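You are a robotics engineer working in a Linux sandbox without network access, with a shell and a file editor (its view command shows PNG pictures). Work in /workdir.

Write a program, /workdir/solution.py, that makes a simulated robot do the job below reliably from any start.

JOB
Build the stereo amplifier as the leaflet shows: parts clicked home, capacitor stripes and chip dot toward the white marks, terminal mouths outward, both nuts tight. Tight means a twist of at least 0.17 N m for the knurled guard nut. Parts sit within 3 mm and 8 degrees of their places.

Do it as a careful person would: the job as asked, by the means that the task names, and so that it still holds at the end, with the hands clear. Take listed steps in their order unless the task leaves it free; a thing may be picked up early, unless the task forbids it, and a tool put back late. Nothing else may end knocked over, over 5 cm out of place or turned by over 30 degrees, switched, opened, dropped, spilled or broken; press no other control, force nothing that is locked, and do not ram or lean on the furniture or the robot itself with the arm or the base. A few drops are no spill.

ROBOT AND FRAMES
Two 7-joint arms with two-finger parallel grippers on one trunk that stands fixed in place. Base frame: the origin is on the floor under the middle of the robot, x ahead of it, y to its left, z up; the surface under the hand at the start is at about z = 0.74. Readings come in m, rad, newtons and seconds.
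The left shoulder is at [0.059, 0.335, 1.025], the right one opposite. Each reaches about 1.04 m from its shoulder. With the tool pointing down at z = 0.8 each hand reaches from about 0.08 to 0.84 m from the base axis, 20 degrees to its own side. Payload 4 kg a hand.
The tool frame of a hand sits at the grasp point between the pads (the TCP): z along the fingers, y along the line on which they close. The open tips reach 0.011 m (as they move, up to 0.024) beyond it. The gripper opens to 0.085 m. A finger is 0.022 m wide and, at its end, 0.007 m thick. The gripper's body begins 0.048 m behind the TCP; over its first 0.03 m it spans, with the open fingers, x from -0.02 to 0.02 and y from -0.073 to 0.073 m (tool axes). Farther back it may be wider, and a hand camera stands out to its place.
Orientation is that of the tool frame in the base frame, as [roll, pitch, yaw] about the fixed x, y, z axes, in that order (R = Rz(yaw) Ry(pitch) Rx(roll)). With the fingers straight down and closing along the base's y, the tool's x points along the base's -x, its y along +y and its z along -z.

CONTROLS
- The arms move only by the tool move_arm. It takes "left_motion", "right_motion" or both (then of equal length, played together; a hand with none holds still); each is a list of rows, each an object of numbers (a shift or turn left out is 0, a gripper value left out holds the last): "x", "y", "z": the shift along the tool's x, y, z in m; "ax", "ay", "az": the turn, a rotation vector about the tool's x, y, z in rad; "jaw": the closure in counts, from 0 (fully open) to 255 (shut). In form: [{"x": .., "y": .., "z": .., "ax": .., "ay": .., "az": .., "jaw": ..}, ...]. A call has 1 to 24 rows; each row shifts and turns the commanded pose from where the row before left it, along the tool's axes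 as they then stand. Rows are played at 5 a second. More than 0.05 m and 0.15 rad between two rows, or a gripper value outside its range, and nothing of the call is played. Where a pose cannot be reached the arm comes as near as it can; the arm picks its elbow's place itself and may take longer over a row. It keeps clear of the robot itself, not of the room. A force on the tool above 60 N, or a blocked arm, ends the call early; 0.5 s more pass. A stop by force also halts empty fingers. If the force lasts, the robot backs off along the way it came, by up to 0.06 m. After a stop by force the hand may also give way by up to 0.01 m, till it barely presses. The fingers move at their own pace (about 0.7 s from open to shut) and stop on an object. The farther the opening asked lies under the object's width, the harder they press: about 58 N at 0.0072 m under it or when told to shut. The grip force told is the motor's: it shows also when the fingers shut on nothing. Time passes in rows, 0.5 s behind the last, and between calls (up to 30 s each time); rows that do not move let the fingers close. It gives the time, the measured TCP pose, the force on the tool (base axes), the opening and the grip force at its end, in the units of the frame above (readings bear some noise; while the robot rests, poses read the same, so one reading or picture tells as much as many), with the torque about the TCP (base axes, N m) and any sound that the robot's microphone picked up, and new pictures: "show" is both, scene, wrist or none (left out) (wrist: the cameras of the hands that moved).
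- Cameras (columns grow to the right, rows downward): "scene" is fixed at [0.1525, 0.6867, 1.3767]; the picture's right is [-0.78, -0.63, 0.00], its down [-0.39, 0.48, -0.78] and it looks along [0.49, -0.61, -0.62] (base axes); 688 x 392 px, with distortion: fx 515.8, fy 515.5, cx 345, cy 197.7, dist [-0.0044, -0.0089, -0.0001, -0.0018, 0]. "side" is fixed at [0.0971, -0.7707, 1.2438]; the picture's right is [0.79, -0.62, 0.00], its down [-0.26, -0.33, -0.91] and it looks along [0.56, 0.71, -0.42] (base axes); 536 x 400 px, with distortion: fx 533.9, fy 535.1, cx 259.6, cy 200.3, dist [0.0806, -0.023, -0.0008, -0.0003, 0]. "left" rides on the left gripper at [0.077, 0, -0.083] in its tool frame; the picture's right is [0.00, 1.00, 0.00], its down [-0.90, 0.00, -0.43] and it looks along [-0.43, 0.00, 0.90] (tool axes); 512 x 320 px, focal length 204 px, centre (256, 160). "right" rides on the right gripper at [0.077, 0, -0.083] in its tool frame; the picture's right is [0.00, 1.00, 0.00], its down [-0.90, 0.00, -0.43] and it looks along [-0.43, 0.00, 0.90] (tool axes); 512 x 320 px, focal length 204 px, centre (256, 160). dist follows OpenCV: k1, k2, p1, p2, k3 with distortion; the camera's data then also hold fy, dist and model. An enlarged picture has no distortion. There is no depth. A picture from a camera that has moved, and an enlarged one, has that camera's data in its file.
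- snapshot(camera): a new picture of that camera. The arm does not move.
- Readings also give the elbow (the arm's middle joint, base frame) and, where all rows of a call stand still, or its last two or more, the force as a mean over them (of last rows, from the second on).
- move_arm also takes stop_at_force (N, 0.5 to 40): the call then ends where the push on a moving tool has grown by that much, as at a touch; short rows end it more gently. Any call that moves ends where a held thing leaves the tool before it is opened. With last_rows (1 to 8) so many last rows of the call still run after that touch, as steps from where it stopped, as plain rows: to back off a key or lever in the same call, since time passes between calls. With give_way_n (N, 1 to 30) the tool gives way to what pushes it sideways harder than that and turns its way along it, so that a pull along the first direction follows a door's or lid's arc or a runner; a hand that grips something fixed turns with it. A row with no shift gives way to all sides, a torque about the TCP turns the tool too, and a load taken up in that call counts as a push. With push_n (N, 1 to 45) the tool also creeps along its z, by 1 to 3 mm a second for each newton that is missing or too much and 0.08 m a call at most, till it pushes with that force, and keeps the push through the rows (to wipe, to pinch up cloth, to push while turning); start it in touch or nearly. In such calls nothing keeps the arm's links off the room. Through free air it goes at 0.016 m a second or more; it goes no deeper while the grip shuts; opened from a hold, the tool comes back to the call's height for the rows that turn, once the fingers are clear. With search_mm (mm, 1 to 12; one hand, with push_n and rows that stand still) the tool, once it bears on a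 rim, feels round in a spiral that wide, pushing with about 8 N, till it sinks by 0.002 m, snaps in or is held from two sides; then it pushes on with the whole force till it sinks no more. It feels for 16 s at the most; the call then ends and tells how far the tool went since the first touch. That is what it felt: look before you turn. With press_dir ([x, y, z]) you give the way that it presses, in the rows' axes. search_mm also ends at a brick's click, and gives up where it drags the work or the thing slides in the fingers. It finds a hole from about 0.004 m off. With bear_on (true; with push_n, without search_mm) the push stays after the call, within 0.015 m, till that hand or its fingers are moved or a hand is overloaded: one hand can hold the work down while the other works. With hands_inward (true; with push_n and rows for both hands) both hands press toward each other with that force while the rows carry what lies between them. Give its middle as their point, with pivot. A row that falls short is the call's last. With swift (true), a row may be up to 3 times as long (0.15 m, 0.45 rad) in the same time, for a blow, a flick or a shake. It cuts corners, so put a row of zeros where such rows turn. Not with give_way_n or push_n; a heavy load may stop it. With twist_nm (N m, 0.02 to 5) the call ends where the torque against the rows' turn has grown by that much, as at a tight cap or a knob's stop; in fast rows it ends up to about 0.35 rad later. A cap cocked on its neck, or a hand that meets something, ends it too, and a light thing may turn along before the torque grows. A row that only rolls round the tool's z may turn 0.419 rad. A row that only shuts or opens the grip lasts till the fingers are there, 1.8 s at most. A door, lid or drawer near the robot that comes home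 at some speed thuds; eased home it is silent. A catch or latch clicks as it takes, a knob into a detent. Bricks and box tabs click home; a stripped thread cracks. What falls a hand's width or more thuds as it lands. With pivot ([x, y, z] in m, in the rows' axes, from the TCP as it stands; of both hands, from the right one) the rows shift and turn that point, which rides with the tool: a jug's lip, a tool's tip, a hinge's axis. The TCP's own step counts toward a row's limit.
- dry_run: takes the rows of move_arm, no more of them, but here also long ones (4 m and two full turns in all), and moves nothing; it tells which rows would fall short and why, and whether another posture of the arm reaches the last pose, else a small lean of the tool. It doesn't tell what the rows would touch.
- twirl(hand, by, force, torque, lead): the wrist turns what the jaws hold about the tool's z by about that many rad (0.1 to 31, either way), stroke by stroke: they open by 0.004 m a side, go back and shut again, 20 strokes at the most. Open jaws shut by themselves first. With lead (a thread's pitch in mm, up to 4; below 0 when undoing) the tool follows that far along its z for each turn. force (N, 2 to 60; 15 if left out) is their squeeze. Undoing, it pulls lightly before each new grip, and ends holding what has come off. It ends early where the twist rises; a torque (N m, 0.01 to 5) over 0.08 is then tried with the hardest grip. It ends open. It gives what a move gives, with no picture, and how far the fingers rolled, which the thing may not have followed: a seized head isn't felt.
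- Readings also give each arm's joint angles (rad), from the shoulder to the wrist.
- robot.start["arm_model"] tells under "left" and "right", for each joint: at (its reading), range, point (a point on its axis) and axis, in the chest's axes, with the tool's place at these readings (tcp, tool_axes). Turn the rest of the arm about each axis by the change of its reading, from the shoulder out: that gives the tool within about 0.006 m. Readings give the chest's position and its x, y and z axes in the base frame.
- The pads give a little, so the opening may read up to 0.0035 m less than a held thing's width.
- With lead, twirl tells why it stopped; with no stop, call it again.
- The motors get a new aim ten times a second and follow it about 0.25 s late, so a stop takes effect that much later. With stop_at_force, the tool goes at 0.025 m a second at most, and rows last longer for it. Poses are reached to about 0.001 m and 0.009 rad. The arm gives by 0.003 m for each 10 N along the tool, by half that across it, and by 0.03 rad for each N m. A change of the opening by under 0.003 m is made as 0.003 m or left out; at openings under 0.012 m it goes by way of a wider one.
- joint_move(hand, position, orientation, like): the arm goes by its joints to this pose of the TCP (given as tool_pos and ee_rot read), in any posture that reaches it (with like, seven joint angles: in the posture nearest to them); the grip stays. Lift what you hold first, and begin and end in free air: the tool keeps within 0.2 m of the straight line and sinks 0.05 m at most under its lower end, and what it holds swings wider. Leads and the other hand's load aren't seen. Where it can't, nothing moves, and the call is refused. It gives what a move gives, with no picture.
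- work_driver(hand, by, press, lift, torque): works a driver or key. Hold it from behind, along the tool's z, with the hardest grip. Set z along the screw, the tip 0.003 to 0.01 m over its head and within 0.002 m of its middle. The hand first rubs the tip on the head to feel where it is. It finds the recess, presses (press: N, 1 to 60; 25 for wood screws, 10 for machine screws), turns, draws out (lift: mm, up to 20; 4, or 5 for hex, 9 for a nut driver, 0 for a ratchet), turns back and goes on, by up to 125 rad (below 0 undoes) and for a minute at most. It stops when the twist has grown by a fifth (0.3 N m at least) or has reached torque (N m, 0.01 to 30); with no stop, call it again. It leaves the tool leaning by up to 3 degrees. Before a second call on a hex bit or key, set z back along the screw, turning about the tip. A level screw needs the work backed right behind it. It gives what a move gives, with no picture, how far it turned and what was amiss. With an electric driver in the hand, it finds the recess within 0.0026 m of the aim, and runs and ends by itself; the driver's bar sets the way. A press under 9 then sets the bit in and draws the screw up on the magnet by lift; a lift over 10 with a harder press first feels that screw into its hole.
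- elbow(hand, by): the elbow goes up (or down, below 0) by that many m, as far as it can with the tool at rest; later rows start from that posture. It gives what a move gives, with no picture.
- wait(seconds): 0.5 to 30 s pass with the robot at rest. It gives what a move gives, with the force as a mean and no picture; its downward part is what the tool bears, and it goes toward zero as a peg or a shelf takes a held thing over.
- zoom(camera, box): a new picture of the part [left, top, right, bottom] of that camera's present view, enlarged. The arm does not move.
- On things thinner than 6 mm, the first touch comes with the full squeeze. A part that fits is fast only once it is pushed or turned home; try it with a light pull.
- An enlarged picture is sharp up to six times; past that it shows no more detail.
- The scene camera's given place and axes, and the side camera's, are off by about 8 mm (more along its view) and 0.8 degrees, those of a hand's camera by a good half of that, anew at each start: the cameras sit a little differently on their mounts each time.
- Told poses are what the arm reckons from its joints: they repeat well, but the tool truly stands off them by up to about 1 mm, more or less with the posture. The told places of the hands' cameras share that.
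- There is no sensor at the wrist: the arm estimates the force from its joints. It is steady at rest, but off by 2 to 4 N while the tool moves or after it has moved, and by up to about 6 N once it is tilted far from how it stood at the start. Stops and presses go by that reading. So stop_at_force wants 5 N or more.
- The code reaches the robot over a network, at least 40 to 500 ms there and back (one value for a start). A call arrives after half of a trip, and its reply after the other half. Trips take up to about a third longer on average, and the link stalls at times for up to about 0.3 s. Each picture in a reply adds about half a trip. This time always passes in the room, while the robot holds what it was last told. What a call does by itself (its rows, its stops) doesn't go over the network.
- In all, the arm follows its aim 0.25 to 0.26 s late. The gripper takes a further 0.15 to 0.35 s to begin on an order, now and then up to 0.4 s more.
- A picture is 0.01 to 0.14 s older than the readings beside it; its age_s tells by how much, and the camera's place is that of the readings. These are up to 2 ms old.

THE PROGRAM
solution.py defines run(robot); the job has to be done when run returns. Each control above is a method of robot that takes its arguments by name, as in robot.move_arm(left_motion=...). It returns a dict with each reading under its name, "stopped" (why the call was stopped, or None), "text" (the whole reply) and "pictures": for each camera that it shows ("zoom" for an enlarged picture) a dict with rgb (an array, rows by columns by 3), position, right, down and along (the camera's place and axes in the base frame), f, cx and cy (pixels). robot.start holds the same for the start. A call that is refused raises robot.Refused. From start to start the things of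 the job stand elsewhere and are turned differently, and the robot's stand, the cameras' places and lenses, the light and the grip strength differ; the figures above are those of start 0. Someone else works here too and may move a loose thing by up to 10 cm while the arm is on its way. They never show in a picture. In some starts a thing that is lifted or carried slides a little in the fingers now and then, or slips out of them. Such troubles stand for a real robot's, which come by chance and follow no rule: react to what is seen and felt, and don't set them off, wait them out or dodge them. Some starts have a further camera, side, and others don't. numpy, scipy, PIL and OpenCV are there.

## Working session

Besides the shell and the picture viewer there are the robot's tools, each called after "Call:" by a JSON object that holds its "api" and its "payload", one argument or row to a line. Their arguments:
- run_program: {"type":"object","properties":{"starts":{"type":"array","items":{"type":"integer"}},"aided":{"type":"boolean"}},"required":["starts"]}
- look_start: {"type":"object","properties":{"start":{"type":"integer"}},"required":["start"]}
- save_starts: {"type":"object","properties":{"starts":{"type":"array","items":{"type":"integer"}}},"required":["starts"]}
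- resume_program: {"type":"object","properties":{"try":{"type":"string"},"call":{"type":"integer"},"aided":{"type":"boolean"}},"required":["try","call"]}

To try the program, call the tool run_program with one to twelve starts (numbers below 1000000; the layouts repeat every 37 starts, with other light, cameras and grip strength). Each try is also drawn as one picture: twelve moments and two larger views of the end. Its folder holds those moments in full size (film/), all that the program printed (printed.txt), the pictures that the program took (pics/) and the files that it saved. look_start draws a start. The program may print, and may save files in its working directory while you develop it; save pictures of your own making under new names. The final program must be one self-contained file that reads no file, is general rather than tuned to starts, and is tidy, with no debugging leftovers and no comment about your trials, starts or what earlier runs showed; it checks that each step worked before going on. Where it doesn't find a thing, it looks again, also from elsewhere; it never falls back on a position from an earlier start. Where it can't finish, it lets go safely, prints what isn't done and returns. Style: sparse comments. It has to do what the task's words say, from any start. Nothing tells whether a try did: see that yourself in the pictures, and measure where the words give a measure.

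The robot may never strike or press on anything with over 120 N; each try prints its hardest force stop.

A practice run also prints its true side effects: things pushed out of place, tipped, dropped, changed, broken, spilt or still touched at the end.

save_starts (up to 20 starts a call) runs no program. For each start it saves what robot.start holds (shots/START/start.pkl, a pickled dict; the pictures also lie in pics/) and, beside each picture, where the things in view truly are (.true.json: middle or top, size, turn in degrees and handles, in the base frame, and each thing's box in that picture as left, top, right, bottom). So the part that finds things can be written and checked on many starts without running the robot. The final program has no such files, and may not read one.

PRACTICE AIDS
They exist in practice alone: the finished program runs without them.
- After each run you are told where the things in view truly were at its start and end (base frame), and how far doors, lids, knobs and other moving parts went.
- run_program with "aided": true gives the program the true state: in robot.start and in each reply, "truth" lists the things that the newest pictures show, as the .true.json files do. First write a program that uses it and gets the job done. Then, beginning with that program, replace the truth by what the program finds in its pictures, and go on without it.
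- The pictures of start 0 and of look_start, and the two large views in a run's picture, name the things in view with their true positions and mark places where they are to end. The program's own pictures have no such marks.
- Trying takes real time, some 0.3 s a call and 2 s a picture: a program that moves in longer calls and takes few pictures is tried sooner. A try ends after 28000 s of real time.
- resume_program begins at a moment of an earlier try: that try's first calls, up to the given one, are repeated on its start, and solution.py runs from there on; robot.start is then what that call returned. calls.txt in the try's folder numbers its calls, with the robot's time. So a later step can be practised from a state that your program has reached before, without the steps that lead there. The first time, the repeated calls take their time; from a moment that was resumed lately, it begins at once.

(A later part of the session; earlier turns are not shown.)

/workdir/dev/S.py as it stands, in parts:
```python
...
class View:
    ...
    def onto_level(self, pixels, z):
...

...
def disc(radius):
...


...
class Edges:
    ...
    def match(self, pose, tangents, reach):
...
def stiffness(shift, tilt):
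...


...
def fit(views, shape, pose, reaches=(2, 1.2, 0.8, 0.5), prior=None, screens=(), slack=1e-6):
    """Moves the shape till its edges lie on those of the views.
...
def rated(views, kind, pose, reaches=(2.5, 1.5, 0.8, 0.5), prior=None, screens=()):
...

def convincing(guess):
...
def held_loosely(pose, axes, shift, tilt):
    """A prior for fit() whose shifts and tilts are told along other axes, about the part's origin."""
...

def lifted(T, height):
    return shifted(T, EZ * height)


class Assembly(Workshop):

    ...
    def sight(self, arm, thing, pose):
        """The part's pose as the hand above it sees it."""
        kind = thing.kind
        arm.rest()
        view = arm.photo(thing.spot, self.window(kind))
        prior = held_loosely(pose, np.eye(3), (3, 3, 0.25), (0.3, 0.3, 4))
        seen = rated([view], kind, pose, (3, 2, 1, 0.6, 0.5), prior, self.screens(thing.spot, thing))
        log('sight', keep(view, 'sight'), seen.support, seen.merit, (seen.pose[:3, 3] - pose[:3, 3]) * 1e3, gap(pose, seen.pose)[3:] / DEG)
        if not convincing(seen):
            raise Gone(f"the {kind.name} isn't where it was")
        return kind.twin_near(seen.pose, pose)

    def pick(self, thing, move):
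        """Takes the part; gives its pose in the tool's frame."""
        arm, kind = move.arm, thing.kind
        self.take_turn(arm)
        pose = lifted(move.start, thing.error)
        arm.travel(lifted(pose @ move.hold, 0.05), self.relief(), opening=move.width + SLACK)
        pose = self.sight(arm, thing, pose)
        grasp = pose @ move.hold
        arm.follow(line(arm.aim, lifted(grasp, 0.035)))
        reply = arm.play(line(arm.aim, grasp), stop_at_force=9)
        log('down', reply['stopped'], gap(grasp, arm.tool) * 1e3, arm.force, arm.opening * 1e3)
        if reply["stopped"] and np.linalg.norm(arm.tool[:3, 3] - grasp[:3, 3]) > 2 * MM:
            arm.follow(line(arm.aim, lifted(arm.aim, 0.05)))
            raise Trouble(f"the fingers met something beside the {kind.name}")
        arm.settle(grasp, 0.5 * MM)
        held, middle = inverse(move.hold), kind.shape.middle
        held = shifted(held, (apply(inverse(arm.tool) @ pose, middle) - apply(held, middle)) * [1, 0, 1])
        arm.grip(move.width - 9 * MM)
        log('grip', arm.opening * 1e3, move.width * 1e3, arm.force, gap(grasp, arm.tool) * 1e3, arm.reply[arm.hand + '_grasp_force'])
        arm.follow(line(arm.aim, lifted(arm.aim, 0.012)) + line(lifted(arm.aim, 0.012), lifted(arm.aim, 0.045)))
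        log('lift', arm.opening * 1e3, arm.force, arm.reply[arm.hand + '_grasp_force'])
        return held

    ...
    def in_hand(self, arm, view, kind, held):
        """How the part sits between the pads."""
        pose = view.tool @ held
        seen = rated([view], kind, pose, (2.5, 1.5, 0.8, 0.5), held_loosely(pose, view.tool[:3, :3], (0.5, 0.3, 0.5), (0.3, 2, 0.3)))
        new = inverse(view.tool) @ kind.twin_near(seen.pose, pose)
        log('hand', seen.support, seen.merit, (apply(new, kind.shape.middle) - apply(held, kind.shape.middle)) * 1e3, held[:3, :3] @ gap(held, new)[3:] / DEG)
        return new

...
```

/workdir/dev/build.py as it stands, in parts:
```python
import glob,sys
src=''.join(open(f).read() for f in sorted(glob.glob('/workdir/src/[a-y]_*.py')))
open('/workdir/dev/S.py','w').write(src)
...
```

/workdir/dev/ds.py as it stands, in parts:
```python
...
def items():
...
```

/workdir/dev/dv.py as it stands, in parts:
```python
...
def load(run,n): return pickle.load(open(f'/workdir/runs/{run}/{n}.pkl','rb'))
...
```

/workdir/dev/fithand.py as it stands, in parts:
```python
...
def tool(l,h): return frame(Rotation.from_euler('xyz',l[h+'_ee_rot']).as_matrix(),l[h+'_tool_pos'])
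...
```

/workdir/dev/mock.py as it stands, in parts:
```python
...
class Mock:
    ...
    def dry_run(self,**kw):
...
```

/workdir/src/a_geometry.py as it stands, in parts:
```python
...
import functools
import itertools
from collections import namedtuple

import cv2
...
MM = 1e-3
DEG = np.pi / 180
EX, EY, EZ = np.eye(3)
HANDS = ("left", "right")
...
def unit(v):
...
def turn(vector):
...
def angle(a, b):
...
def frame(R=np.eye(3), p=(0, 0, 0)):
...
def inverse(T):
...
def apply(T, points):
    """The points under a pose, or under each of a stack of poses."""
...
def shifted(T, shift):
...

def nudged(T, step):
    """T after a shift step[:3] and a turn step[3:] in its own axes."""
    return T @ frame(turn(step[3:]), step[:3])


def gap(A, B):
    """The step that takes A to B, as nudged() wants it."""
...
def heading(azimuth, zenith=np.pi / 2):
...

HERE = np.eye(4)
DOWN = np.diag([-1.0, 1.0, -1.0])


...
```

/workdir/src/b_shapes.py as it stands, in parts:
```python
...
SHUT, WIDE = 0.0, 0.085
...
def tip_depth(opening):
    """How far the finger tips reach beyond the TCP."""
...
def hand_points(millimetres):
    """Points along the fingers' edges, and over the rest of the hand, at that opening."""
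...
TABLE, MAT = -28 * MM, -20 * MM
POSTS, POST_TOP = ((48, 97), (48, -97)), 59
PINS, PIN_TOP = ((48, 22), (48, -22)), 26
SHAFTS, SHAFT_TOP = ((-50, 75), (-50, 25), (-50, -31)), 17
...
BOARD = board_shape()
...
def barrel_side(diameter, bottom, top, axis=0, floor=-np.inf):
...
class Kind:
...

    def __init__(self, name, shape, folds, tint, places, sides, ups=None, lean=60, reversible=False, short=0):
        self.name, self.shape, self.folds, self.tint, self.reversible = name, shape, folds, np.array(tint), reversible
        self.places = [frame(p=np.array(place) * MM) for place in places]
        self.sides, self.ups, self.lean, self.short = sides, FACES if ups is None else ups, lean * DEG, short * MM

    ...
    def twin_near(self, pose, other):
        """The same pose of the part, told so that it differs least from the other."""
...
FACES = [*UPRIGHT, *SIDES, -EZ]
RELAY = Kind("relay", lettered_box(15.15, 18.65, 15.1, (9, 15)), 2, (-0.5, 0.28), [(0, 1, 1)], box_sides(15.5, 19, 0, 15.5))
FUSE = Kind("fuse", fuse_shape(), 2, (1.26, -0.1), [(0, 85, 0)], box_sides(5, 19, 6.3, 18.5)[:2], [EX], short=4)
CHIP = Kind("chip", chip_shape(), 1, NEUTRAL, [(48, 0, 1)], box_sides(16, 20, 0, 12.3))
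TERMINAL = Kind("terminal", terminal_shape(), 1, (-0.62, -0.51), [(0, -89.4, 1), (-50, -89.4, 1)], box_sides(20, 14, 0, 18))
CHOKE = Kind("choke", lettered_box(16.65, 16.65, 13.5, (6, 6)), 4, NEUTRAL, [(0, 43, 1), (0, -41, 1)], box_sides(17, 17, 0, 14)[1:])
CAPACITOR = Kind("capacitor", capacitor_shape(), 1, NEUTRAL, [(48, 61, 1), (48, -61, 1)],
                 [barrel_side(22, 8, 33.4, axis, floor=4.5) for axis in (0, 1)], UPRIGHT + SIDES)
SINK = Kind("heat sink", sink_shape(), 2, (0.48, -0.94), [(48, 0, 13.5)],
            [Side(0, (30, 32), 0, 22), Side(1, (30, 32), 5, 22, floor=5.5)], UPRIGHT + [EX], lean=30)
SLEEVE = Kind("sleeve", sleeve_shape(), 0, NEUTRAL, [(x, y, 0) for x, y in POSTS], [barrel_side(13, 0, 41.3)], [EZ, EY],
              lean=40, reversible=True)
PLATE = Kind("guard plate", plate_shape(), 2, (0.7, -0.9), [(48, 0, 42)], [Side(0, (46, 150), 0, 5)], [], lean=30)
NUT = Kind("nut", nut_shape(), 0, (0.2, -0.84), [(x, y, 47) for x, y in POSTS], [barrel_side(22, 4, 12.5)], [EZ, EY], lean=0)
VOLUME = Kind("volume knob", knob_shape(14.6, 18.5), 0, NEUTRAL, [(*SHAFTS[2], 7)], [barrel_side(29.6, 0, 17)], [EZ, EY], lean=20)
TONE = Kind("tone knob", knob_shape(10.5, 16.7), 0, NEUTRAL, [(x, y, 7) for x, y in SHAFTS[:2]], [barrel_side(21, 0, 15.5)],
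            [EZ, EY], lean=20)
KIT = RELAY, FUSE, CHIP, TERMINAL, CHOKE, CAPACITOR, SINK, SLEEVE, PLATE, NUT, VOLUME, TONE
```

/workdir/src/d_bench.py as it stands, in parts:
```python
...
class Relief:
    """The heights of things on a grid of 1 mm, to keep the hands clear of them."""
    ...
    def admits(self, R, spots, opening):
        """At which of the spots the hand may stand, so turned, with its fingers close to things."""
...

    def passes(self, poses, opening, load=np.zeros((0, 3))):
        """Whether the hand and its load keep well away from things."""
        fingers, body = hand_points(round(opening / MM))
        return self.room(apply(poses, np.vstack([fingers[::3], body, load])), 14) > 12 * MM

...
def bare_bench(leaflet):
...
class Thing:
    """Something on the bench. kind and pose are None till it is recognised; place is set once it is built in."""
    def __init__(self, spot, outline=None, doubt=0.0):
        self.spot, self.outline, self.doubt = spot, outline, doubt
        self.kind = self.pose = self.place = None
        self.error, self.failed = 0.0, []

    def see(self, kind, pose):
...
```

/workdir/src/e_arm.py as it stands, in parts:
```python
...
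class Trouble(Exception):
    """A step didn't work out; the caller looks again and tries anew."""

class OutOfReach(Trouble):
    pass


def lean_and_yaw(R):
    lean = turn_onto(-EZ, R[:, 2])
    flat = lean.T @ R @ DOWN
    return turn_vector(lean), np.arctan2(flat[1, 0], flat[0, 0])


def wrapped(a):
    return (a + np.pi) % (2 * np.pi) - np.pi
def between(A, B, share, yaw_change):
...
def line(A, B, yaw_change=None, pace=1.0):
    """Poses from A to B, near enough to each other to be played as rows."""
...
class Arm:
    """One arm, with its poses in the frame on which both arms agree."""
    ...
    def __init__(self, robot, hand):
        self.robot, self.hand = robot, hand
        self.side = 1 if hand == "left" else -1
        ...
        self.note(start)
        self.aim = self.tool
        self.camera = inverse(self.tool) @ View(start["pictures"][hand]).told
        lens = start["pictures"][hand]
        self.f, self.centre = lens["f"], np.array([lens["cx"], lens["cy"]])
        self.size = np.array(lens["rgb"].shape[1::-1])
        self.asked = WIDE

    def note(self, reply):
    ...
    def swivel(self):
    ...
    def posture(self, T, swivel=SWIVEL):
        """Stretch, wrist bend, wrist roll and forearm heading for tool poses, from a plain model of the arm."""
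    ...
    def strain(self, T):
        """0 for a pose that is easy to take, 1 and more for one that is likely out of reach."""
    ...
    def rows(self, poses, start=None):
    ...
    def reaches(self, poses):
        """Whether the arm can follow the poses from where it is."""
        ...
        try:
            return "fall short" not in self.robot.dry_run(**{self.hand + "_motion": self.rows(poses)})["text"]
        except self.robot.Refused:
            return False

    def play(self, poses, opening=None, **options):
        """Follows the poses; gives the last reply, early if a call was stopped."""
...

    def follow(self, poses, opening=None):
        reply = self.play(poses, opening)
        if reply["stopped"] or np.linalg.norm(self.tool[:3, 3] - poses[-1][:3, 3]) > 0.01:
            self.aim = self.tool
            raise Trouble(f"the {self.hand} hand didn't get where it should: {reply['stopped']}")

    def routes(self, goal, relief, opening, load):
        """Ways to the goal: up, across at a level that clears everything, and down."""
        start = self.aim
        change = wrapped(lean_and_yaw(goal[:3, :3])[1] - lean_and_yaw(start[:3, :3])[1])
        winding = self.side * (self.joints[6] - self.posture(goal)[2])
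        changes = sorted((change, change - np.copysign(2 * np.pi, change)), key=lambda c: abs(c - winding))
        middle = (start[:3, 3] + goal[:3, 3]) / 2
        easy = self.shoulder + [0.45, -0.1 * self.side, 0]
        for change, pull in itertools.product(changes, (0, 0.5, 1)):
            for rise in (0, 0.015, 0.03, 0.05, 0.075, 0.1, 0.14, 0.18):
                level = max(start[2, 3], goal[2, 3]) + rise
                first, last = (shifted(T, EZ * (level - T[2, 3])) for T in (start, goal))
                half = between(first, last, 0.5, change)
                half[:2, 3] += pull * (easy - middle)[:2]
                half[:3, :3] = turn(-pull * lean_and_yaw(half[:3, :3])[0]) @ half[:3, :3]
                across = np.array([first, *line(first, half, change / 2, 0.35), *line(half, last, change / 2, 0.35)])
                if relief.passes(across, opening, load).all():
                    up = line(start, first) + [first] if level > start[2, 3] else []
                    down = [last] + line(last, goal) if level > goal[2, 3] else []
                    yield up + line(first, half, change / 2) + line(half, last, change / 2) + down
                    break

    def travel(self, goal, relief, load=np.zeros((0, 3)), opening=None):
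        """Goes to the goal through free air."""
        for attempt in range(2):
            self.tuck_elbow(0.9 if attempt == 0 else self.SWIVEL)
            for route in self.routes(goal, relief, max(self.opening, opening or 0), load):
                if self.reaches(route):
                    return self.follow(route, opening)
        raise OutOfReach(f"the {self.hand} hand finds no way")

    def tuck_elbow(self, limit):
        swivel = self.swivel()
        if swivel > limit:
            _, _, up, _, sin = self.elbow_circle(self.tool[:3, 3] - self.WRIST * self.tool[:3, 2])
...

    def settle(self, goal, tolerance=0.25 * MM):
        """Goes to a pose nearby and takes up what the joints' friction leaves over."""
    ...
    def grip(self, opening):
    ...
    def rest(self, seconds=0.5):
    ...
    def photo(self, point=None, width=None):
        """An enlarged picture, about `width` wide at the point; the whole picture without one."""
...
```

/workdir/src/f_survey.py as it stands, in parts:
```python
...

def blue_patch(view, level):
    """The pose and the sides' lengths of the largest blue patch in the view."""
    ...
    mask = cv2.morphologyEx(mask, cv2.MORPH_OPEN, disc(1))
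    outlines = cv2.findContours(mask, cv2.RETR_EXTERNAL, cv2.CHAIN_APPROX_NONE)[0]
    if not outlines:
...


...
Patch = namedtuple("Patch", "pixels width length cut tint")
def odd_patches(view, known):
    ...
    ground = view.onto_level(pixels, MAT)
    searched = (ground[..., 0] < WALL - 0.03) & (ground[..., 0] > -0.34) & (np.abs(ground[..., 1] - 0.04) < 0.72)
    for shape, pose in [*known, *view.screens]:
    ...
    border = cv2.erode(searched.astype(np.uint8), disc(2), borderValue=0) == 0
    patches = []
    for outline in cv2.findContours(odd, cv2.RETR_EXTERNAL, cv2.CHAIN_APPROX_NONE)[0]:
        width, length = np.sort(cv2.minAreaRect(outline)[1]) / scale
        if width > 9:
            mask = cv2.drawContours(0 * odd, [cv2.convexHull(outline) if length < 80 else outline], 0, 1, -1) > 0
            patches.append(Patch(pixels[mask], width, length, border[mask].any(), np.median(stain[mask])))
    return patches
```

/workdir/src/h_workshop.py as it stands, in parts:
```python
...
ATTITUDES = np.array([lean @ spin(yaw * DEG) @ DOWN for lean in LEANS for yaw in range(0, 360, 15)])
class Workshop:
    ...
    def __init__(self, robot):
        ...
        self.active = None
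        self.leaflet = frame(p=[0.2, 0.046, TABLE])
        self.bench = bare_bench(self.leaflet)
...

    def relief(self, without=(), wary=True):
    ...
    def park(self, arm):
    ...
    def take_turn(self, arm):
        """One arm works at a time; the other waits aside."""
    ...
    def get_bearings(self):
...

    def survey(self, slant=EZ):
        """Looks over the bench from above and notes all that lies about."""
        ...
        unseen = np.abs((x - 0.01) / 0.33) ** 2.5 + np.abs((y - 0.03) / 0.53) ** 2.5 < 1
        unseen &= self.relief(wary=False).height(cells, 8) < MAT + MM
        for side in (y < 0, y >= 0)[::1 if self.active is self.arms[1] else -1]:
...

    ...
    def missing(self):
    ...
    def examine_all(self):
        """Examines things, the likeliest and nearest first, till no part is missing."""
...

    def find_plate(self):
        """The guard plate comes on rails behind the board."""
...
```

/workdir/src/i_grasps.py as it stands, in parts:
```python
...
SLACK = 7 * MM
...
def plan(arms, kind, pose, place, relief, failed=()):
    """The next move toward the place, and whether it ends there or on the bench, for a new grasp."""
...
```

```bash
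cd /workdir; python3 - <<'E'
def sub(p,a,b,n=1):
    s=open(p).read(); assert s.count(a)>=1,(p,a); open(p,'w').write(s.replace(a,b) if n==0 else s.replace(a,b,n))
p='src/f_survey.py'
s=open(p).read(); i=s.index("    patches = []\n    for outline in cv2.findContours(odd")
s=s[:i]+'''    patches = []
    outlines = list(outlines_of(odd))
    sprawling = [outline for outline in outlines if max(cv2.minAreaRect(outline)[1]) > 80 * scale]
    lumps = cv2.morphologyEx(cv2.drawContours(0 * odd, sprawling, -1, 1, -1), cv2.MORPH_OPEN, disc(5 * scale))
    for outline in outlines + [lump for lump in outlines_of(lumps) if max(cv2.minAreaRect(lump)[1]) < 80 * scale]:
        width, length = np.sort(cv2.minAreaRect(outline)[1]) / scale
        if width > 9:
            mask = cv2.drawContours(0 * odd, [cv2.convexHull(outline) if length < 80 else outline], 0, 1, -1) > 0
            patches.append(Patch(pixels[mask], width, length, border[mask].any(), np.median(stain[mask])))
    return patches
'''
s=s.replace("def blue_patch(",'''def outlines_of(mask):
    return cv2.findContours(mask, cv2.RETR_EXTERNAL, cv2.CHAIN_APPROX_NONE)[0]


def blue_patch(''').replace("outlines = cv2.findContours(mask, cv2.RETR_EXTERNAL, cv2.CHAIN_APPROX_NONE)[0]","outlines = outlines_of(mask)")
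open(p,'w').write(s)

p='src/a_geometry.py'
sub(p,"def nudged(",'''def lifted(T, height):
    return shifted(T, EZ * height)


def nudged(''')

p='src/e_arm.py'
s=open(p).read()
i=s.index("    def follow("); j=s.index("    def tuck_elbow")
s=s[:i]+'''    def follow(self, poses, opening=None):
        reply = self.play(poses, opening)
        if reply["stopped"] or np.linalg.norm(self.tool[:3, 3] - poses[-1][:3, 3]) > 0.01:
            log('FOLLOW', gap(poses[-1], self.tool) * 1e3, self.force, extra(reply))
            self.give_way()
            raise Trouble(f"the {self.hand} hand didn't get where it should: {reply['stopped']}")

    def give_way(self):
        """Yields till the hand presses on nothing, so that it is told to be where it is."""
        if np.linalg.norm(self.force) > 9:
            self.play([self.aim] * 8, give_way_n=6)
        self.aim = self.tool

    def rise(self, height):
        self.follow(line(self.aim, lifted(self.aim, height), pace=0.6))
        self.aim = self.tool

    def feel_down(self, goal, force=6):
        """Goes slowly to the goal; tells whether it touched something on the way."""
        return bool(self.play(line(self.aim, goal, pace=0.1), stop_at_force=force)["stopped"])

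    def push(self, force, **options):
        """Pushes straight down; tells whether something snapped in. The arm's give would skew a plain push outward."""
        way = self.tool[:3, :3].T @ unit(0.25 * unit((self.shoulder - self.tool[:3, 3]) * [1, 1, 0]) - EZ)
        reply = self.play([self.aim] * 6, push_n=force, press_dir=way.tolist(), **options)
        log('  push', force, options, self.tool[:3, 3] * 1e3, 'F', self.force, extra(reply))
        return snapped(reply)

    def ease_off(self):
        self.push(2)
        self.aim = self.tool

    def routes(self, goal, relief, opening, load):
        """Ways to the goal: up, across at a level that clears everything, and down."""
        start = self.aim
        change = wrapped(lean_and_yaw(goal[:3, :3])[1] - lean_and_yaw(start[:3, :3])[1])
        winding = self.side * (self.joints[6] - self.posture(goal)[2])
        changes = sorted((change, change - np.copysign(2 * np.pi, change)), key=lambda c: abs(c - winding))
        middle = (start[:3, 3] + goal[:3, 3]) / 2
        easy = self.shoulder + [0.45, -0.1 * self.side, 0]
        for change, pull in itertools.product(changes, (0, 0.5, 1)):
            for level in min(start[2, 3], goal[2, 3]) + np.array([0, 15, 30, 50, 75, 100, 135, 175, 220]) * MM:
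                first, last = (lifted(T, max(level - T[2, 3], 0)) for T in (start, goal))
                half = between(first, last, 0.5, change)
                half[:2, 3] += pull * (easy - middle)[:2]
                half[:3, :3] = turn(-pull * lean_and_yaw(half[:3, :3])[0]) @ half[:3, :3]
                across = np.array([first, *line(first, half, change / 2, 0.35), *line(half, last, change / 2, 0.35)])
                if relief.passes(across, opening, load).all():
                    up = line(start, first) + [first] if level > start[2, 3] else []
                    down = [last] + line(last, goal) if level > goal[2, 3] else []
                    yield up + line(first, half, change / 2) + line(half, last, change / 2) + down
                    break

    def route(self, goal, relief, load=NOTHING, opening=None):
        for limit in (0.9, self.SWIVEL):
            self.tuck_elbow(limit)
            for route in self.routes(goal, relief, max(self.opening, opening or 0), load):
                if self.reaches(route):
                    return route
        raise OutOfReach(f"the {self.hand} hand finds no way")

    def travel(self, goal, relief, load=NOTHING, opening=None):
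        """Goes to the goal through free air."""
        self.follow(self.route(goal, relief, load, opening), opening)

'''+s[j:]
s=s.replace('''            return "fall short" not in self.robot.dry_run(**{self.hand + "_motion": self.rows(poses)})["text"]
''','''            text = self.robot.dry_run(**{self.hand + "_motion": self.rows(poses)})["text"]
            if "fall short" in text: log('SHORT', self.hand, len(poses), self.strain(np.array(poses)).max(), self.swivel(), text[:260])
            return "fall short" not in text
''')
s=s.replace('''                self.aim = self.tool
                break
        return reply
''','''                self.aim = self.tool
                break
        if "left the tool" in (reply["stopped"] or ""):
            raise Gone("the part slipped out")
        return reply
''')
s=s.replace('''class OutOfReach(Trouble):
    pass
''','''class OutOfReach(Trouble):
    pass


class Gone(Trouble):
    """A part isn't where it was."""


def snapped(reply):
    return bool(re.search(r"heard:.*(snap|click)", reply["text"]))
''')
open(p,'w').write(s)
sub('src/a_geometry.py',"import itertools\n","import itertools\nimport re\n")
sub('src/a_geometry.py',"HERE = np.eye(4)\n","HERE = np.eye(4)\nNOTHING = np.zeros((0, 3))\n")
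sub('src/d_bench.py',"load=np.zeros((0, 3))","load=NOTHING")

p='src/b_shapes.py'
for a,b in (("(0, 1, 1)]","(0, 1, 2)]"),("(0, 85, 0)]","(0, 85, 2)]"),("(48, 0, 1)]","(48, 0, 2)]"),("[(0, -89.4, 1), (-50, -89.4, 1)]","[(0, -89.4, 2), (-50, -89.4, 2)]"),
  ("[(0, 43, 1), (0, -41, 1)]","[(0, 43, 2), (0, -41, 2)]"),("[(48, 61, 1), (48, -61, 1)]","[(48, 61, 2), (48, -61, 2)]"),("(48, 0, 13.5)","(48, 0, 14.3)"),("short=4)","short=2)")): sub(p,a,b)
E
cat > src/j_assembly.py <<'E'


# ---------------------------------------------------------------- taking parts and putting them in

class Assembly(Workshop):

    def window(self, kind):
        return min(0.075 + 2.2 * kind.shape.radius, 0.4)

    def sight(self, arm, thing, pose):
        """The part's pose as the hand above it sees it, and the place it is seen from."""
        kind = thing.kind
        arm.rest()
        view = arm.photo(thing.spot, self.window(kind))
        screens, best = self.screens(thing.spot, thing), None
        for shift in [0 * EZ] + [4 * MM * heading(a * DEG) for a in range(0, 360, 60)]:
            prior = held_loosely(shifted(pose, shift), np.eye(3), (3, 3, 0.25), (0.3, 0.3, 4))
            seen = rated([view], kind, prior[0], (3, 2, 1, 0.6, 0.5), prior, screens)
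            best = seen if best is None or seen.merit > best.merit else best
            if convincing(best) and best.support > 0.78:
                break
        log('sight', keep(view, 'sight'), best.support, best.merit, (best.pose[:3, 3] - pose[:3, 3]) * 1e3, gap(pose, best.pose)[3:] / DEG)
        if not convincing(best):
            raise Gone(f"the {kind.name} isn't where it was")
        return kind.twin_near(best.pose, pose), view.pose[:3, 3]

    def pick(self, thing, move):
        """Takes the part; gives its pose in the tool's frame."""
        arm, kind, others = move.arm, thing.kind, self.relief([thing])
        held, opening = inverse(move.hold), move.width + SLACK
        self.take_turn(arm)
        pose = lifted(move.start, thing.error)
        arm.travel(lifted(pose @ move.hold, 0.05), self.relief(), opening=opening)
        arm.route(lifted(move.end @ move.hold, 0.02), others)
        pose, eye = self.sight(arm, thing, pose)
        room = others.room(apply(move.start @ move.hold, hand_points(round(opening / MM))[0]), 0)
        grasp, sounding = pose @ move.hold, room < 3 * MM
        arm.follow(line(arm.aim, lifted(grasp, 0.035)))
        touched = arm.feel_down(lifted(grasp, -(room + 3 * MM) * sounding), 7)
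        miss = arm.tool[2, 3] - grasp[2, 3]
        log('down', touched, room * 1e3, (arm.tool[:3, 3] - grasp[:3, 3]) * 1e3, arm.force)
        if touched and miss > 3 * MM:
            arm.rise(0.05)
            raise Trouble(f"the fingers met something beside the {kind.name}")
        if touched:
            ray = eye - thing.spot
            pose = shifted(pose, ray / ray[2] * (miss + (room if sounding else 0)))
            grasp = pose @ move.hold
        arm.settle(grasp, 0.5 * MM)
        middle = kind.shape.middle
        held = shifted(held, (apply(inverse(arm.tool) @ pose, middle) - apply(held, middle)) * [1, 0, 1])
        arm.grip(move.width - 9 * MM)
        log('grip', arm.opening * 1e3, move.width * 1e3, arm.force, gap(grasp, arm.tool) * 1e3)
        if abs(arm.opening - move.width) > 1.6 * MM:
            arm.grip(max(opening, arm.opening + 4 * MM))
            arm.rise(0.05)
            raise Gone(f"the fingers didn't close on the {kind.name} as they should")
        thing.carried = True
        arm.rise(0.045)
        arm.rest()
        return self.in_hand(arm, arm.photo(apply(arm.tool @ held, middle), self.window(kind)), thing, held)

    def in_hand(self, arm, view, thing, held):
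        """How the part sits between the pads."""
        kind, pose = thing.kind, view.tool @ held
        screens = [(BOARD, self.board), *self.screens(pose[:3, 3], thing)]
        prior = held_loosely(pose, view.tool[:3, :3], (0.5, 0.3, 0.5), (0.3, 2, 0.3))
        seen = rated([view], kind, pose, (2.5, 1.5, 0.8, 0.5), prior, screens)
        new = inverse(view.tool) @ kind.twin_near(seen.pose, pose)
        view.held, view.name = held, kind.name
        log('hand', keep(view, 'hand'), seen.support, seen.merit, (apply(new, kind.shape.middle) - apply(held, kind.shape.middle)) * 1e3, held[:3, :3] @ gap(held, new)[3:] / DEG, arm.opening * 1e3)
        return new

    def carry(self, arm, thing, held, goal):
        shape = thing.kind.shape
        arm.travel(goal @ inverse(held), self.relief([thing]), apply(held, np.vstack([shape.hull[::3], shape.edge[::8]])))
        arm.rest()

    def let_go(self, thing, move, pose):
        move.arm.grip(move.width + SLACK)
        thing.carried = False
        thing.see(thing.kind, pose)
        move.arm.rise(0.05)

    def put_down(self, thing, move, held):
        arm, kind = move.arm, thing.kind
        self.carry(arm, thing, held, lifted(move.end, 0.03))
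        held = self.in_hand(arm, arm.photo(apply(arm.tool @ held, kind.shape.middle), self.window(kind)), thing, held)
        goal = move.end @ inverse(held)
        arm.follow(line(arm.aim, lifted(goal, 0.008)))
        touched = arm.feel_down(lifted(goal, -4 * MM))
        log('put', touched, (arm.tool[:3, 3] - goal[:3, 3]) * 1e3, arm.force)
        self.let_go(thing, move, arm.tool @ held)

    def see_board(self, view, screens):
        """The board's pose as this view has it, with the arm's error in that posture."""
        seen = fit([view], BOARD, self.board, (2.5, 1.5, 0.8, 0.5), (self.board, stiffness(MM, 0.1 * DEG)), screens)
        point = view.onto_level(view.size / 2, 0)
        log('board', seen.support, len(seen.matches[0][0].points), (apply(seen.pose @ inverse(self.board), point) - point) * 1e3, gap(self.board, seen.pose)[3:] / DEG)
        if seen.support < 0.45:
            raise Trouble("the board isn't where it was")
        return seen.pose

    def line_up(self, thing, move, held, seat, rim):
        """Brings the part over its seat; gives its pose in the hand, and the board's."""
        arm, kind = move.arm, thing.kind
        self.carry(arm, thing, held, lifted(self.board @ seat, rim + 0.007))
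        middle = apply(arm.tool @ held, kind.shape.middle)
        view = arm.photo(lifted(frame(p=middle), -rim / 2 - 0.008)[:3, 3], self.window(kind) + 0.04 + rim)
        held = self.in_hand(arm, view, thing, held)
        return held, self.see_board(view, self.screens(middle, thing) + [(kind.shape, view.tool @ held)])

    def insert(self, thing, move, held, place):
        """Sets the part into its place, as far as the fingers' hold can push it; tells whether it snapped in."""
        arm, kind = move.arm, thing.kind
        seat = kind.twin_near(place, inverse(self.board) @ move.end)
        rim = kind.rim - place[2, 3]
        for attempt in range(3):
            held, board = self.line_up(thing, move, held, seat, rim)
            goal = board @ seat @ inverse(held)
            arm.settle(lifted(goal, rim + 2.5 * MM))
            arm.feel_down(lifted(goal, -4 * MM))
            height = lambda: arm.tool[2, 3] - goal[2, 3]
            log('touch', (arm.tool[:3, 3] - goal[:3, 3]) * 1e3, 'rim', rim * 1e3, arm.force, extra(arm.reply))
            home = snapped(arm.reply)
            if height() > rim - max(1.2 * MM, rim / 4) and kind is not NUT:
                home |= arm.push(22 if kind.clicks else 10, search_mm=3)
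                arm.ease_off()
                arm.feel_down(lifted(arm.aim, -height() - 4 * MM))
                log('searched', (arm.tool[:3, 3] - goal[:3, 3]) * 1e3)
            if kind.clicks and not home:
                home = arm.push(14) or arm.push(25)
                arm.ease_off()
            log('pushed', home, (arm.tool[:3, 3] - goal[:3, 3]) * 1e3)
            if kind is NUT:
                self.screw(arm, goal)
            if home or height() < rim - max(1.2 * MM, rim / 4):
                self.let_go(thing, move, self.board @ seat)
                return home
            arm.rise(rim + 0.008 - height())
        raise Trouble(f"the {kind.name} doesn't go in")

    def screw(self, arm, goal):
        arm.push(6)
        for _ in range(6):
            reply = arm.note(self.robot.twirl(hand=arm.hand, by=25, force=20, torque=0.26, lead=0.8))
            arm.aim = arm.tool
            log('twirl', (arm.tool[:3, 3] - goal[:3, 3]) * 1e3, arm.force, arm.joints[6], reply['stopped'], extra(reply))
            if reply["stopped"] or "twist" in reply["text"]:
                break

    def inspect(self, arm, thing, place):
        """The part's pose on the board, as the hand above it sees it."""
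        kind = thing.kind
        arm.rest()
        view = arm.photo(thing.spot, self.window(kind) + 0.04)
        board = self.see_board(view, self.screens(thing.spot))
        seat = board @ place
        prior = held_loosely(seat, np.eye(3), (0.4, 0.4, 2), (2, 2, 2))
        seen = rated([view], kind, seat, prior=prior, screens=[(BOARD, board), *self.screens(thing.spot, thing)])
        log('seated', keep(view, 'seated'), seen.support, seen.merit, (seen.pose[:3, 3] - seat[:3, 3]) * 1e3, gap(seat, seen.pose)[3:] / DEG)
        return seen

    def press_home(self, thing, place):
        """Presses on the part's top with shut fingers."""
        kind = thing.kind
        top = apply(self.board @ place, EZ * kind.shape.high[2])
        arm, pose = pressing_pose(self.arms, self.active, top, self.relief([thing]))
        self.take_turn(arm)
        arm.travel(lifted(pose, 0.03), self.relief(), opening=SHUT)
        arm.feel_down(lifted(pose, -3 * MM))
        log('press', arm.hand, (arm.tool[:3, 3] - pose[:3, 3]) * 1e3)
        home = arm.push(20) or arm.push(33) or arm.push(45)
        arm.ease_off()
        log('pressed', home, (arm.tool[:3, 3] - pose[:3, 3]) * 1e3)
        arm.rise(0.04)
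        return home

    def build_in(self, kind, place):
        for attempt in range(10):
            thing = next(t for t in self.things if t.kind is kind and t.place is None)
            move, last = plan(self.arms, kind, thing.true_pose, self.board @ place, self.relief([thing]), thing.failed)
            sg = lambda T: round(float(np.sign(T[2, 0]) * angle(T[:3, 2], -EZ) / DEG))
            log('== PLAN', kind.name, move.arm.hand, sg(move.start @ move.hold), sg(move.end @ move.hold), float(move.cost), last, thing.spot * 1e3, move.end[:3, 3] * 1e3)
            try:
                held = self.pick(thing, move)
                if not last:
                    self.put_down(thing, move, held)
                    continue
                home = self.insert(thing, move, held, place)
                thing.place = place
                self.inspect(move.arm, thing, place)
                if kind.clicks and not home:
                    self.press_home(thing, place)
                return
            except Gone as trouble:
                log('GONE', trouble, move.arm.tool[:3, 3] * 1e3, move.arm.opening * 1e3)
                near = move.arm.tool[:3, 3] if thing.carried else thing.spot
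                self.things.remove(thing)
                self.gather(near)
            except Trouble as trouble:
                log('TROUBLE', trouble)
                if thing.carried:
                    raise
                thing.failed.append(move.grasp)
        raise Trouble(f"the {kind.name} couldn't be put in")
E
python3 - <<'E'
def sub(p,a,b):
    p='/workdir/src/'+p; s=open(p).read(); assert s.count(a)>=1,(p,a); open(p,'w').write(s.replace(a,b,1))
sub('d_bench.py',"self.error, self.failed = 0.0, []","self.error, self.failed, self.carried = 0.0, [], False")
sub('b_shapes.py',"reversible=False, short=0):","reversible=False, short=0, rim=5.8, clicks=True):")
sub('b_shapes.py',"        self.places = [","        self.rim, self.clicks = rim * MM, clicks\n        self.places = [")
sub('b_shapes.py',"short=2)","short=2, rim=10)")
sub('b_shapes.py',"UPRIGHT + [EX], lean=30)","UPRIGHT + [EX], lean=30, rim=PIN_TOP)")
sub('b_shapes.py',"reversible=True)","reversible=True, rim=POST_TOP, clicks=False)")
sub('b_shapes.py',"[], lean=30)","[], lean=30,\n             rim=POST_TOP, clicks=False)")
sub('b_shapes.py',"[EZ, EY], lean=0)","[EZ, EY], lean=0,\n           rim=POST_TOP, clicks=False)")
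sub('b_shapes.py',"[barrel_side(29.6, 0, 17)], [EZ, EY], lean=20)","[barrel_side(29, 0, 17)], [EZ, EY], lean=20,\n              rim=SHAFT_TOP)")
sub('b_shapes.py',"[barrel_side(21, 0, 15.5)],\n            [EZ, EY], lean=20)","[barrel_side(20.6, 0, 15.5)],\n            [EZ, EY], lean=20, rim=SHAFT_TOP)")
open('/workdir/src/i_grasps.py','a').write('''

def pressing_pose(arms, active, top, relief):
    """An arm, and the pose in which its shut fingers touch the top of a part."""
    poses = frame(ATTITUDES, top - ATTITUDES @ (EZ * tip_depth(SHUT)))[:9 * 24]
    poses = poses[[relief.admits(T[:3, :3], T[None, :3, 3] - EZ * 3 * MM, SHUT)[0] for T in poses]]
    options = [(arm.strain(poses).clip(0.3) + 4 * np.arccos(-poses[:, 2, 2].clip(-1, 1)) + 0.2 * (arm is not active)
                + 0.05 * np.abs(arm.posture(poses)[2] - arm.joints[6]), arm) for arm in arms]
    costs, arm = min(options, key=lambda option: option[0].min())
    return arm, poses[costs.argmin()]
''')
sub('h_workshop.py',"        self.leaflet = frame(p=[0.2, 0.046, TABLE])","        self.board, self.leaflet = HERE, frame(p=[0.2, 0.046, TABLE])")
sub('h_workshop.py',"def survey(self, slant=EZ):","def survey(self, slant=EZ, near=None):")
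sub('h_workshop.py',"        unseen &= self.relief(wary=False)","        if near is not None:\n            unseen = np.hypot(x - near[0], y - near[1]) < 0.13\n        self.surveyed = False\n        unseen &= self.relief(wary=False)")
sub('h_workshop.py',"    def find_plate(self):",'''    def gather(self, near=None):
        """Searches till no part is missing, first near a point if one is given."""
        slants = [EZ, heading(np.pi, 22 * DEG), heading(np.pi / 2, 22 * DEG), heading(-np.pi / 2, 22 * DEG)]
        searches = [(slant, near) for slant in slants[:2] if near is not None] + [(slant, None) for slant in slants]
        for slant, centre in searches:
            log('search', [k.name for k in self.missing()], centre)
            self.survey(slant, centre)
            self.examine_all()
            if not self.missing():
                return
        raise Trouble("not to be found: " + ", ".join(kind.name for kind in self.missing()))

    def find_plate(self):''')
E
cat > dev/t_log.py <<'E'


import pickle, time, collections, traceback
np.set_printoptions(precision=1, suppress=True, linewidth=220)
_n = collections.Counter(); _t0 = time.time()
def log(*a):
    with open('log.txt', 'a') as f: print(f'[{time.time()-_t0:.0f}]', *(f'{x:.2f}' if isinstance(x, float) else x for x in a), file=f)
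def keep(v, n):
    _n[n] += 1; n = f'{n}_{_n[n]:03d}'
    d = {k: x for k, x in v.__dict__.items() if k in ('rgb','f','centre','size','told','pose','hand','opening','tool','held','name')}
    pickle.dump(d, open(n + '.pkl', 'wb')); return n
def extra(reply):
    return ' | '.join(l for l in reply['text'].split('\n') if not re.match(r'\s*(left_|right_|time_s|chest|(left|right) joints allow)', l))[:400].replace('the force on the tool changed by as much as was asked; the commanded pose now lies on the row\'s line, as far along as the tool got', 'touch')
def checkpoint(w, name):
    d = dict(things=[{**t.__dict__, 'kind': t.kind.name} for t in w.things if t.kind], leaflet=w.leaflet, board=w.board, heights=w.bench.heights.astype(np.float16), active=w.active.hand,
             arms=[{k: v for k, v in a.__dict__.items() if k not in ('robot', 'reply')} for a in w.arms])
    pickle.dump(d, open(name + '.ck', 'wb')); log('CHECKPOINT', name, 'time', w.active.reply['time_s'])
def restore(robot, path):
    d = pickle.load(open(path, 'rb')); w = Assembly.__new__(Assembly); w.robot = robot; w.arms = []
    for s in d['arms']:
        a = Arm.__new__(Arm); a.__dict__.update(s); a.robot = robot; w.arms.append(a)
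    w.active = w.arms[HANDS.index(d['active'])]; w.leaflet = d['leaflet']; w.board = d.get('board', HERE); w.bench = bare_bench(w.leaflet); w.surveyed = True; w.overviews = []
    w.bench = Relief(np.where(d['heights'] > .013, np.maximum(d['heights'], w.bench.heights), w.bench.heights).astype(np.float32))
    w.clutter = np.zeros(Relief.SIZE, np.uint8); w.things = []
    for s in d['things']:
        t = Thing(None); t.__dict__.update(s); t.kind = [k for k in KIT if k.name == s['kind']][0]; w.things.append(t)
    for a in w.arms: a.rest()
    return w
def build(w, skip=0, stop=99):
    todo = [(k, p) for k in KIT for p in k.places]
    for n, (kind, place) in list(enumerate(todo))[skip:stop]:
        w.build_in(kind, place); checkpoint(w, f'p{n + 1}')
E
cat > dev/t_exp.py <<'E'

def run(robot):
    try:
        w = Assembly(robot)
        w.get_bearings(); w.find_plate(); w.gather(); checkpoint(w, 'p0')
        build(w)
        for a in w.arms: w.park(a)
    except Exception:
        log(traceback.format_exc()); print(traceback.format_exc()[-200:])
E
cat > dev/t_res.py <<'E'

def run(robot):
    try:
        w = restore(robot, '/workdir/runs/012_start8/found.ck')
        w.gather(np.array([.17, -.347, 0])); checkpoint(w, 'p0')
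        build(w)
        for a in w.arms: w.park(a)
    except Exception:
        log(traceback.format_exc()); print(traceback.format_exc()[-200:])
E
cd dev; sed -i "s/^        elif t is not top.*$//" lint.py; python3 build.py t_log.py t_res.py; python3 lint.py | head -3; grep -E ' 47[5-7]\.[0-9] s' ../runs/012_start8/calls.txt
```

```text
unused globals ['run']
unused methods ['get_bearings', 'find_plate']
unused attrs ['held']
344 475.4 s move_arm
345 476.5 s wait
346 476.6 s zoom
347 477.6 s dry_run
```

Call:
{"api": "resume_program", "payload": {
  "try": "012_start8",
  "call": 346
}}

```text
start 8: the program ran to its end; ended at 2120 s after 933 calls; force stops 0; side effects: none; picture: runs/013_start8/film.png
truly, at the start (base frame, m): amplifier chassis middle [0.571, 0.05, 0.787], turned -90.0 degrees; spacer sleeve middle [0.546, -0.356, 0.761], turned -56.0 degrees; spacer sleeve middle [0.39, -0.288, 0.761], turned -36.0 degrees; heat sink middle [0.74, 0.444, 0.751], turned -19.0 degrees; guard plate middle [0.706, 0.05, 0.762], turned -90.0 degrees; amplifier chip middle [0.583, 0.392, 0.754], turned 24.0 degrees; relay middle [0.576, 0.295, 0.756], turned -30.0 degrees; blade fuse middle [0.66, 0.382, 0.751], turned -131.0 degrees; smoothing capacitor middle [0.66, 0.3, 0.759], turned 144.0 degrees; output choke middle [0.508, 0.464, 0.747], turned -160.0 degrees; terminal block middle [0.7, -0.097, 0.755], turned 43.0 degrees; small tone knob middle [0.484, -0.234, 0.756], turned 144.0 degrees; knurled guard nut middle [0.536, -0.177, 0.754], turned 13.0 degrees; smoothing capacitor middle [0.654, 0.458, 0.751], turned 110.0 degrees; output choke middle [0.419, 0.276, 0.747], turned 83.0 degrees; terminal block middle [0.753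, -0.094, 0.751], turned 0.0 degrees
truly, at the end (base frame, m): amplifier chassis middle [0.571, 0.05, 0.787], turned -90.0 degrees; spacer sleeve middle [0.619, -0.093, 0.789], turned -96.0 degrees; spacer sleeve middle [0.619, 0.101, 0.789], turned 15.0 degrees; heat sink middle [0.619, 0.004, 0.794], turned -90.0 degrees; guard plate middle [0.619, 0.004, 0.812], turned -90.0 degrees; amplifier chip middle [0.619, 0.004, 0.777], turned -90.0 degrees; relay middle [0.571, 0.005, 0.778], turned 90.0 degrees; blade fuse middle [0.571, 0.089, 0.778], turned 90.0 degrees; smoothing capacitor middle [0.619, -0.057, 0.787], turned -90.0 degrees; output choke middle [0.571, -0.037, 0.777], turned 0.0 degrees; terminal block middle [0.571, -0.085, 0.779], turned -90.0 degrees; small tone knob middle [0.521, 0.079, 0.783], turned -164.0 degrees; knurled guard nut middle [0.619, 0.101, 0.821], turned 39.0 degrees; smoothing capacitor middle [0.619, 0.065, 0.787], turned -90.0 degrees; output choke middle [0.571, 0.047, 0.777], turned 90.0 degrees; terminal block middle [0.521, -0.085, 0.779], turned -90.0 degrees
```

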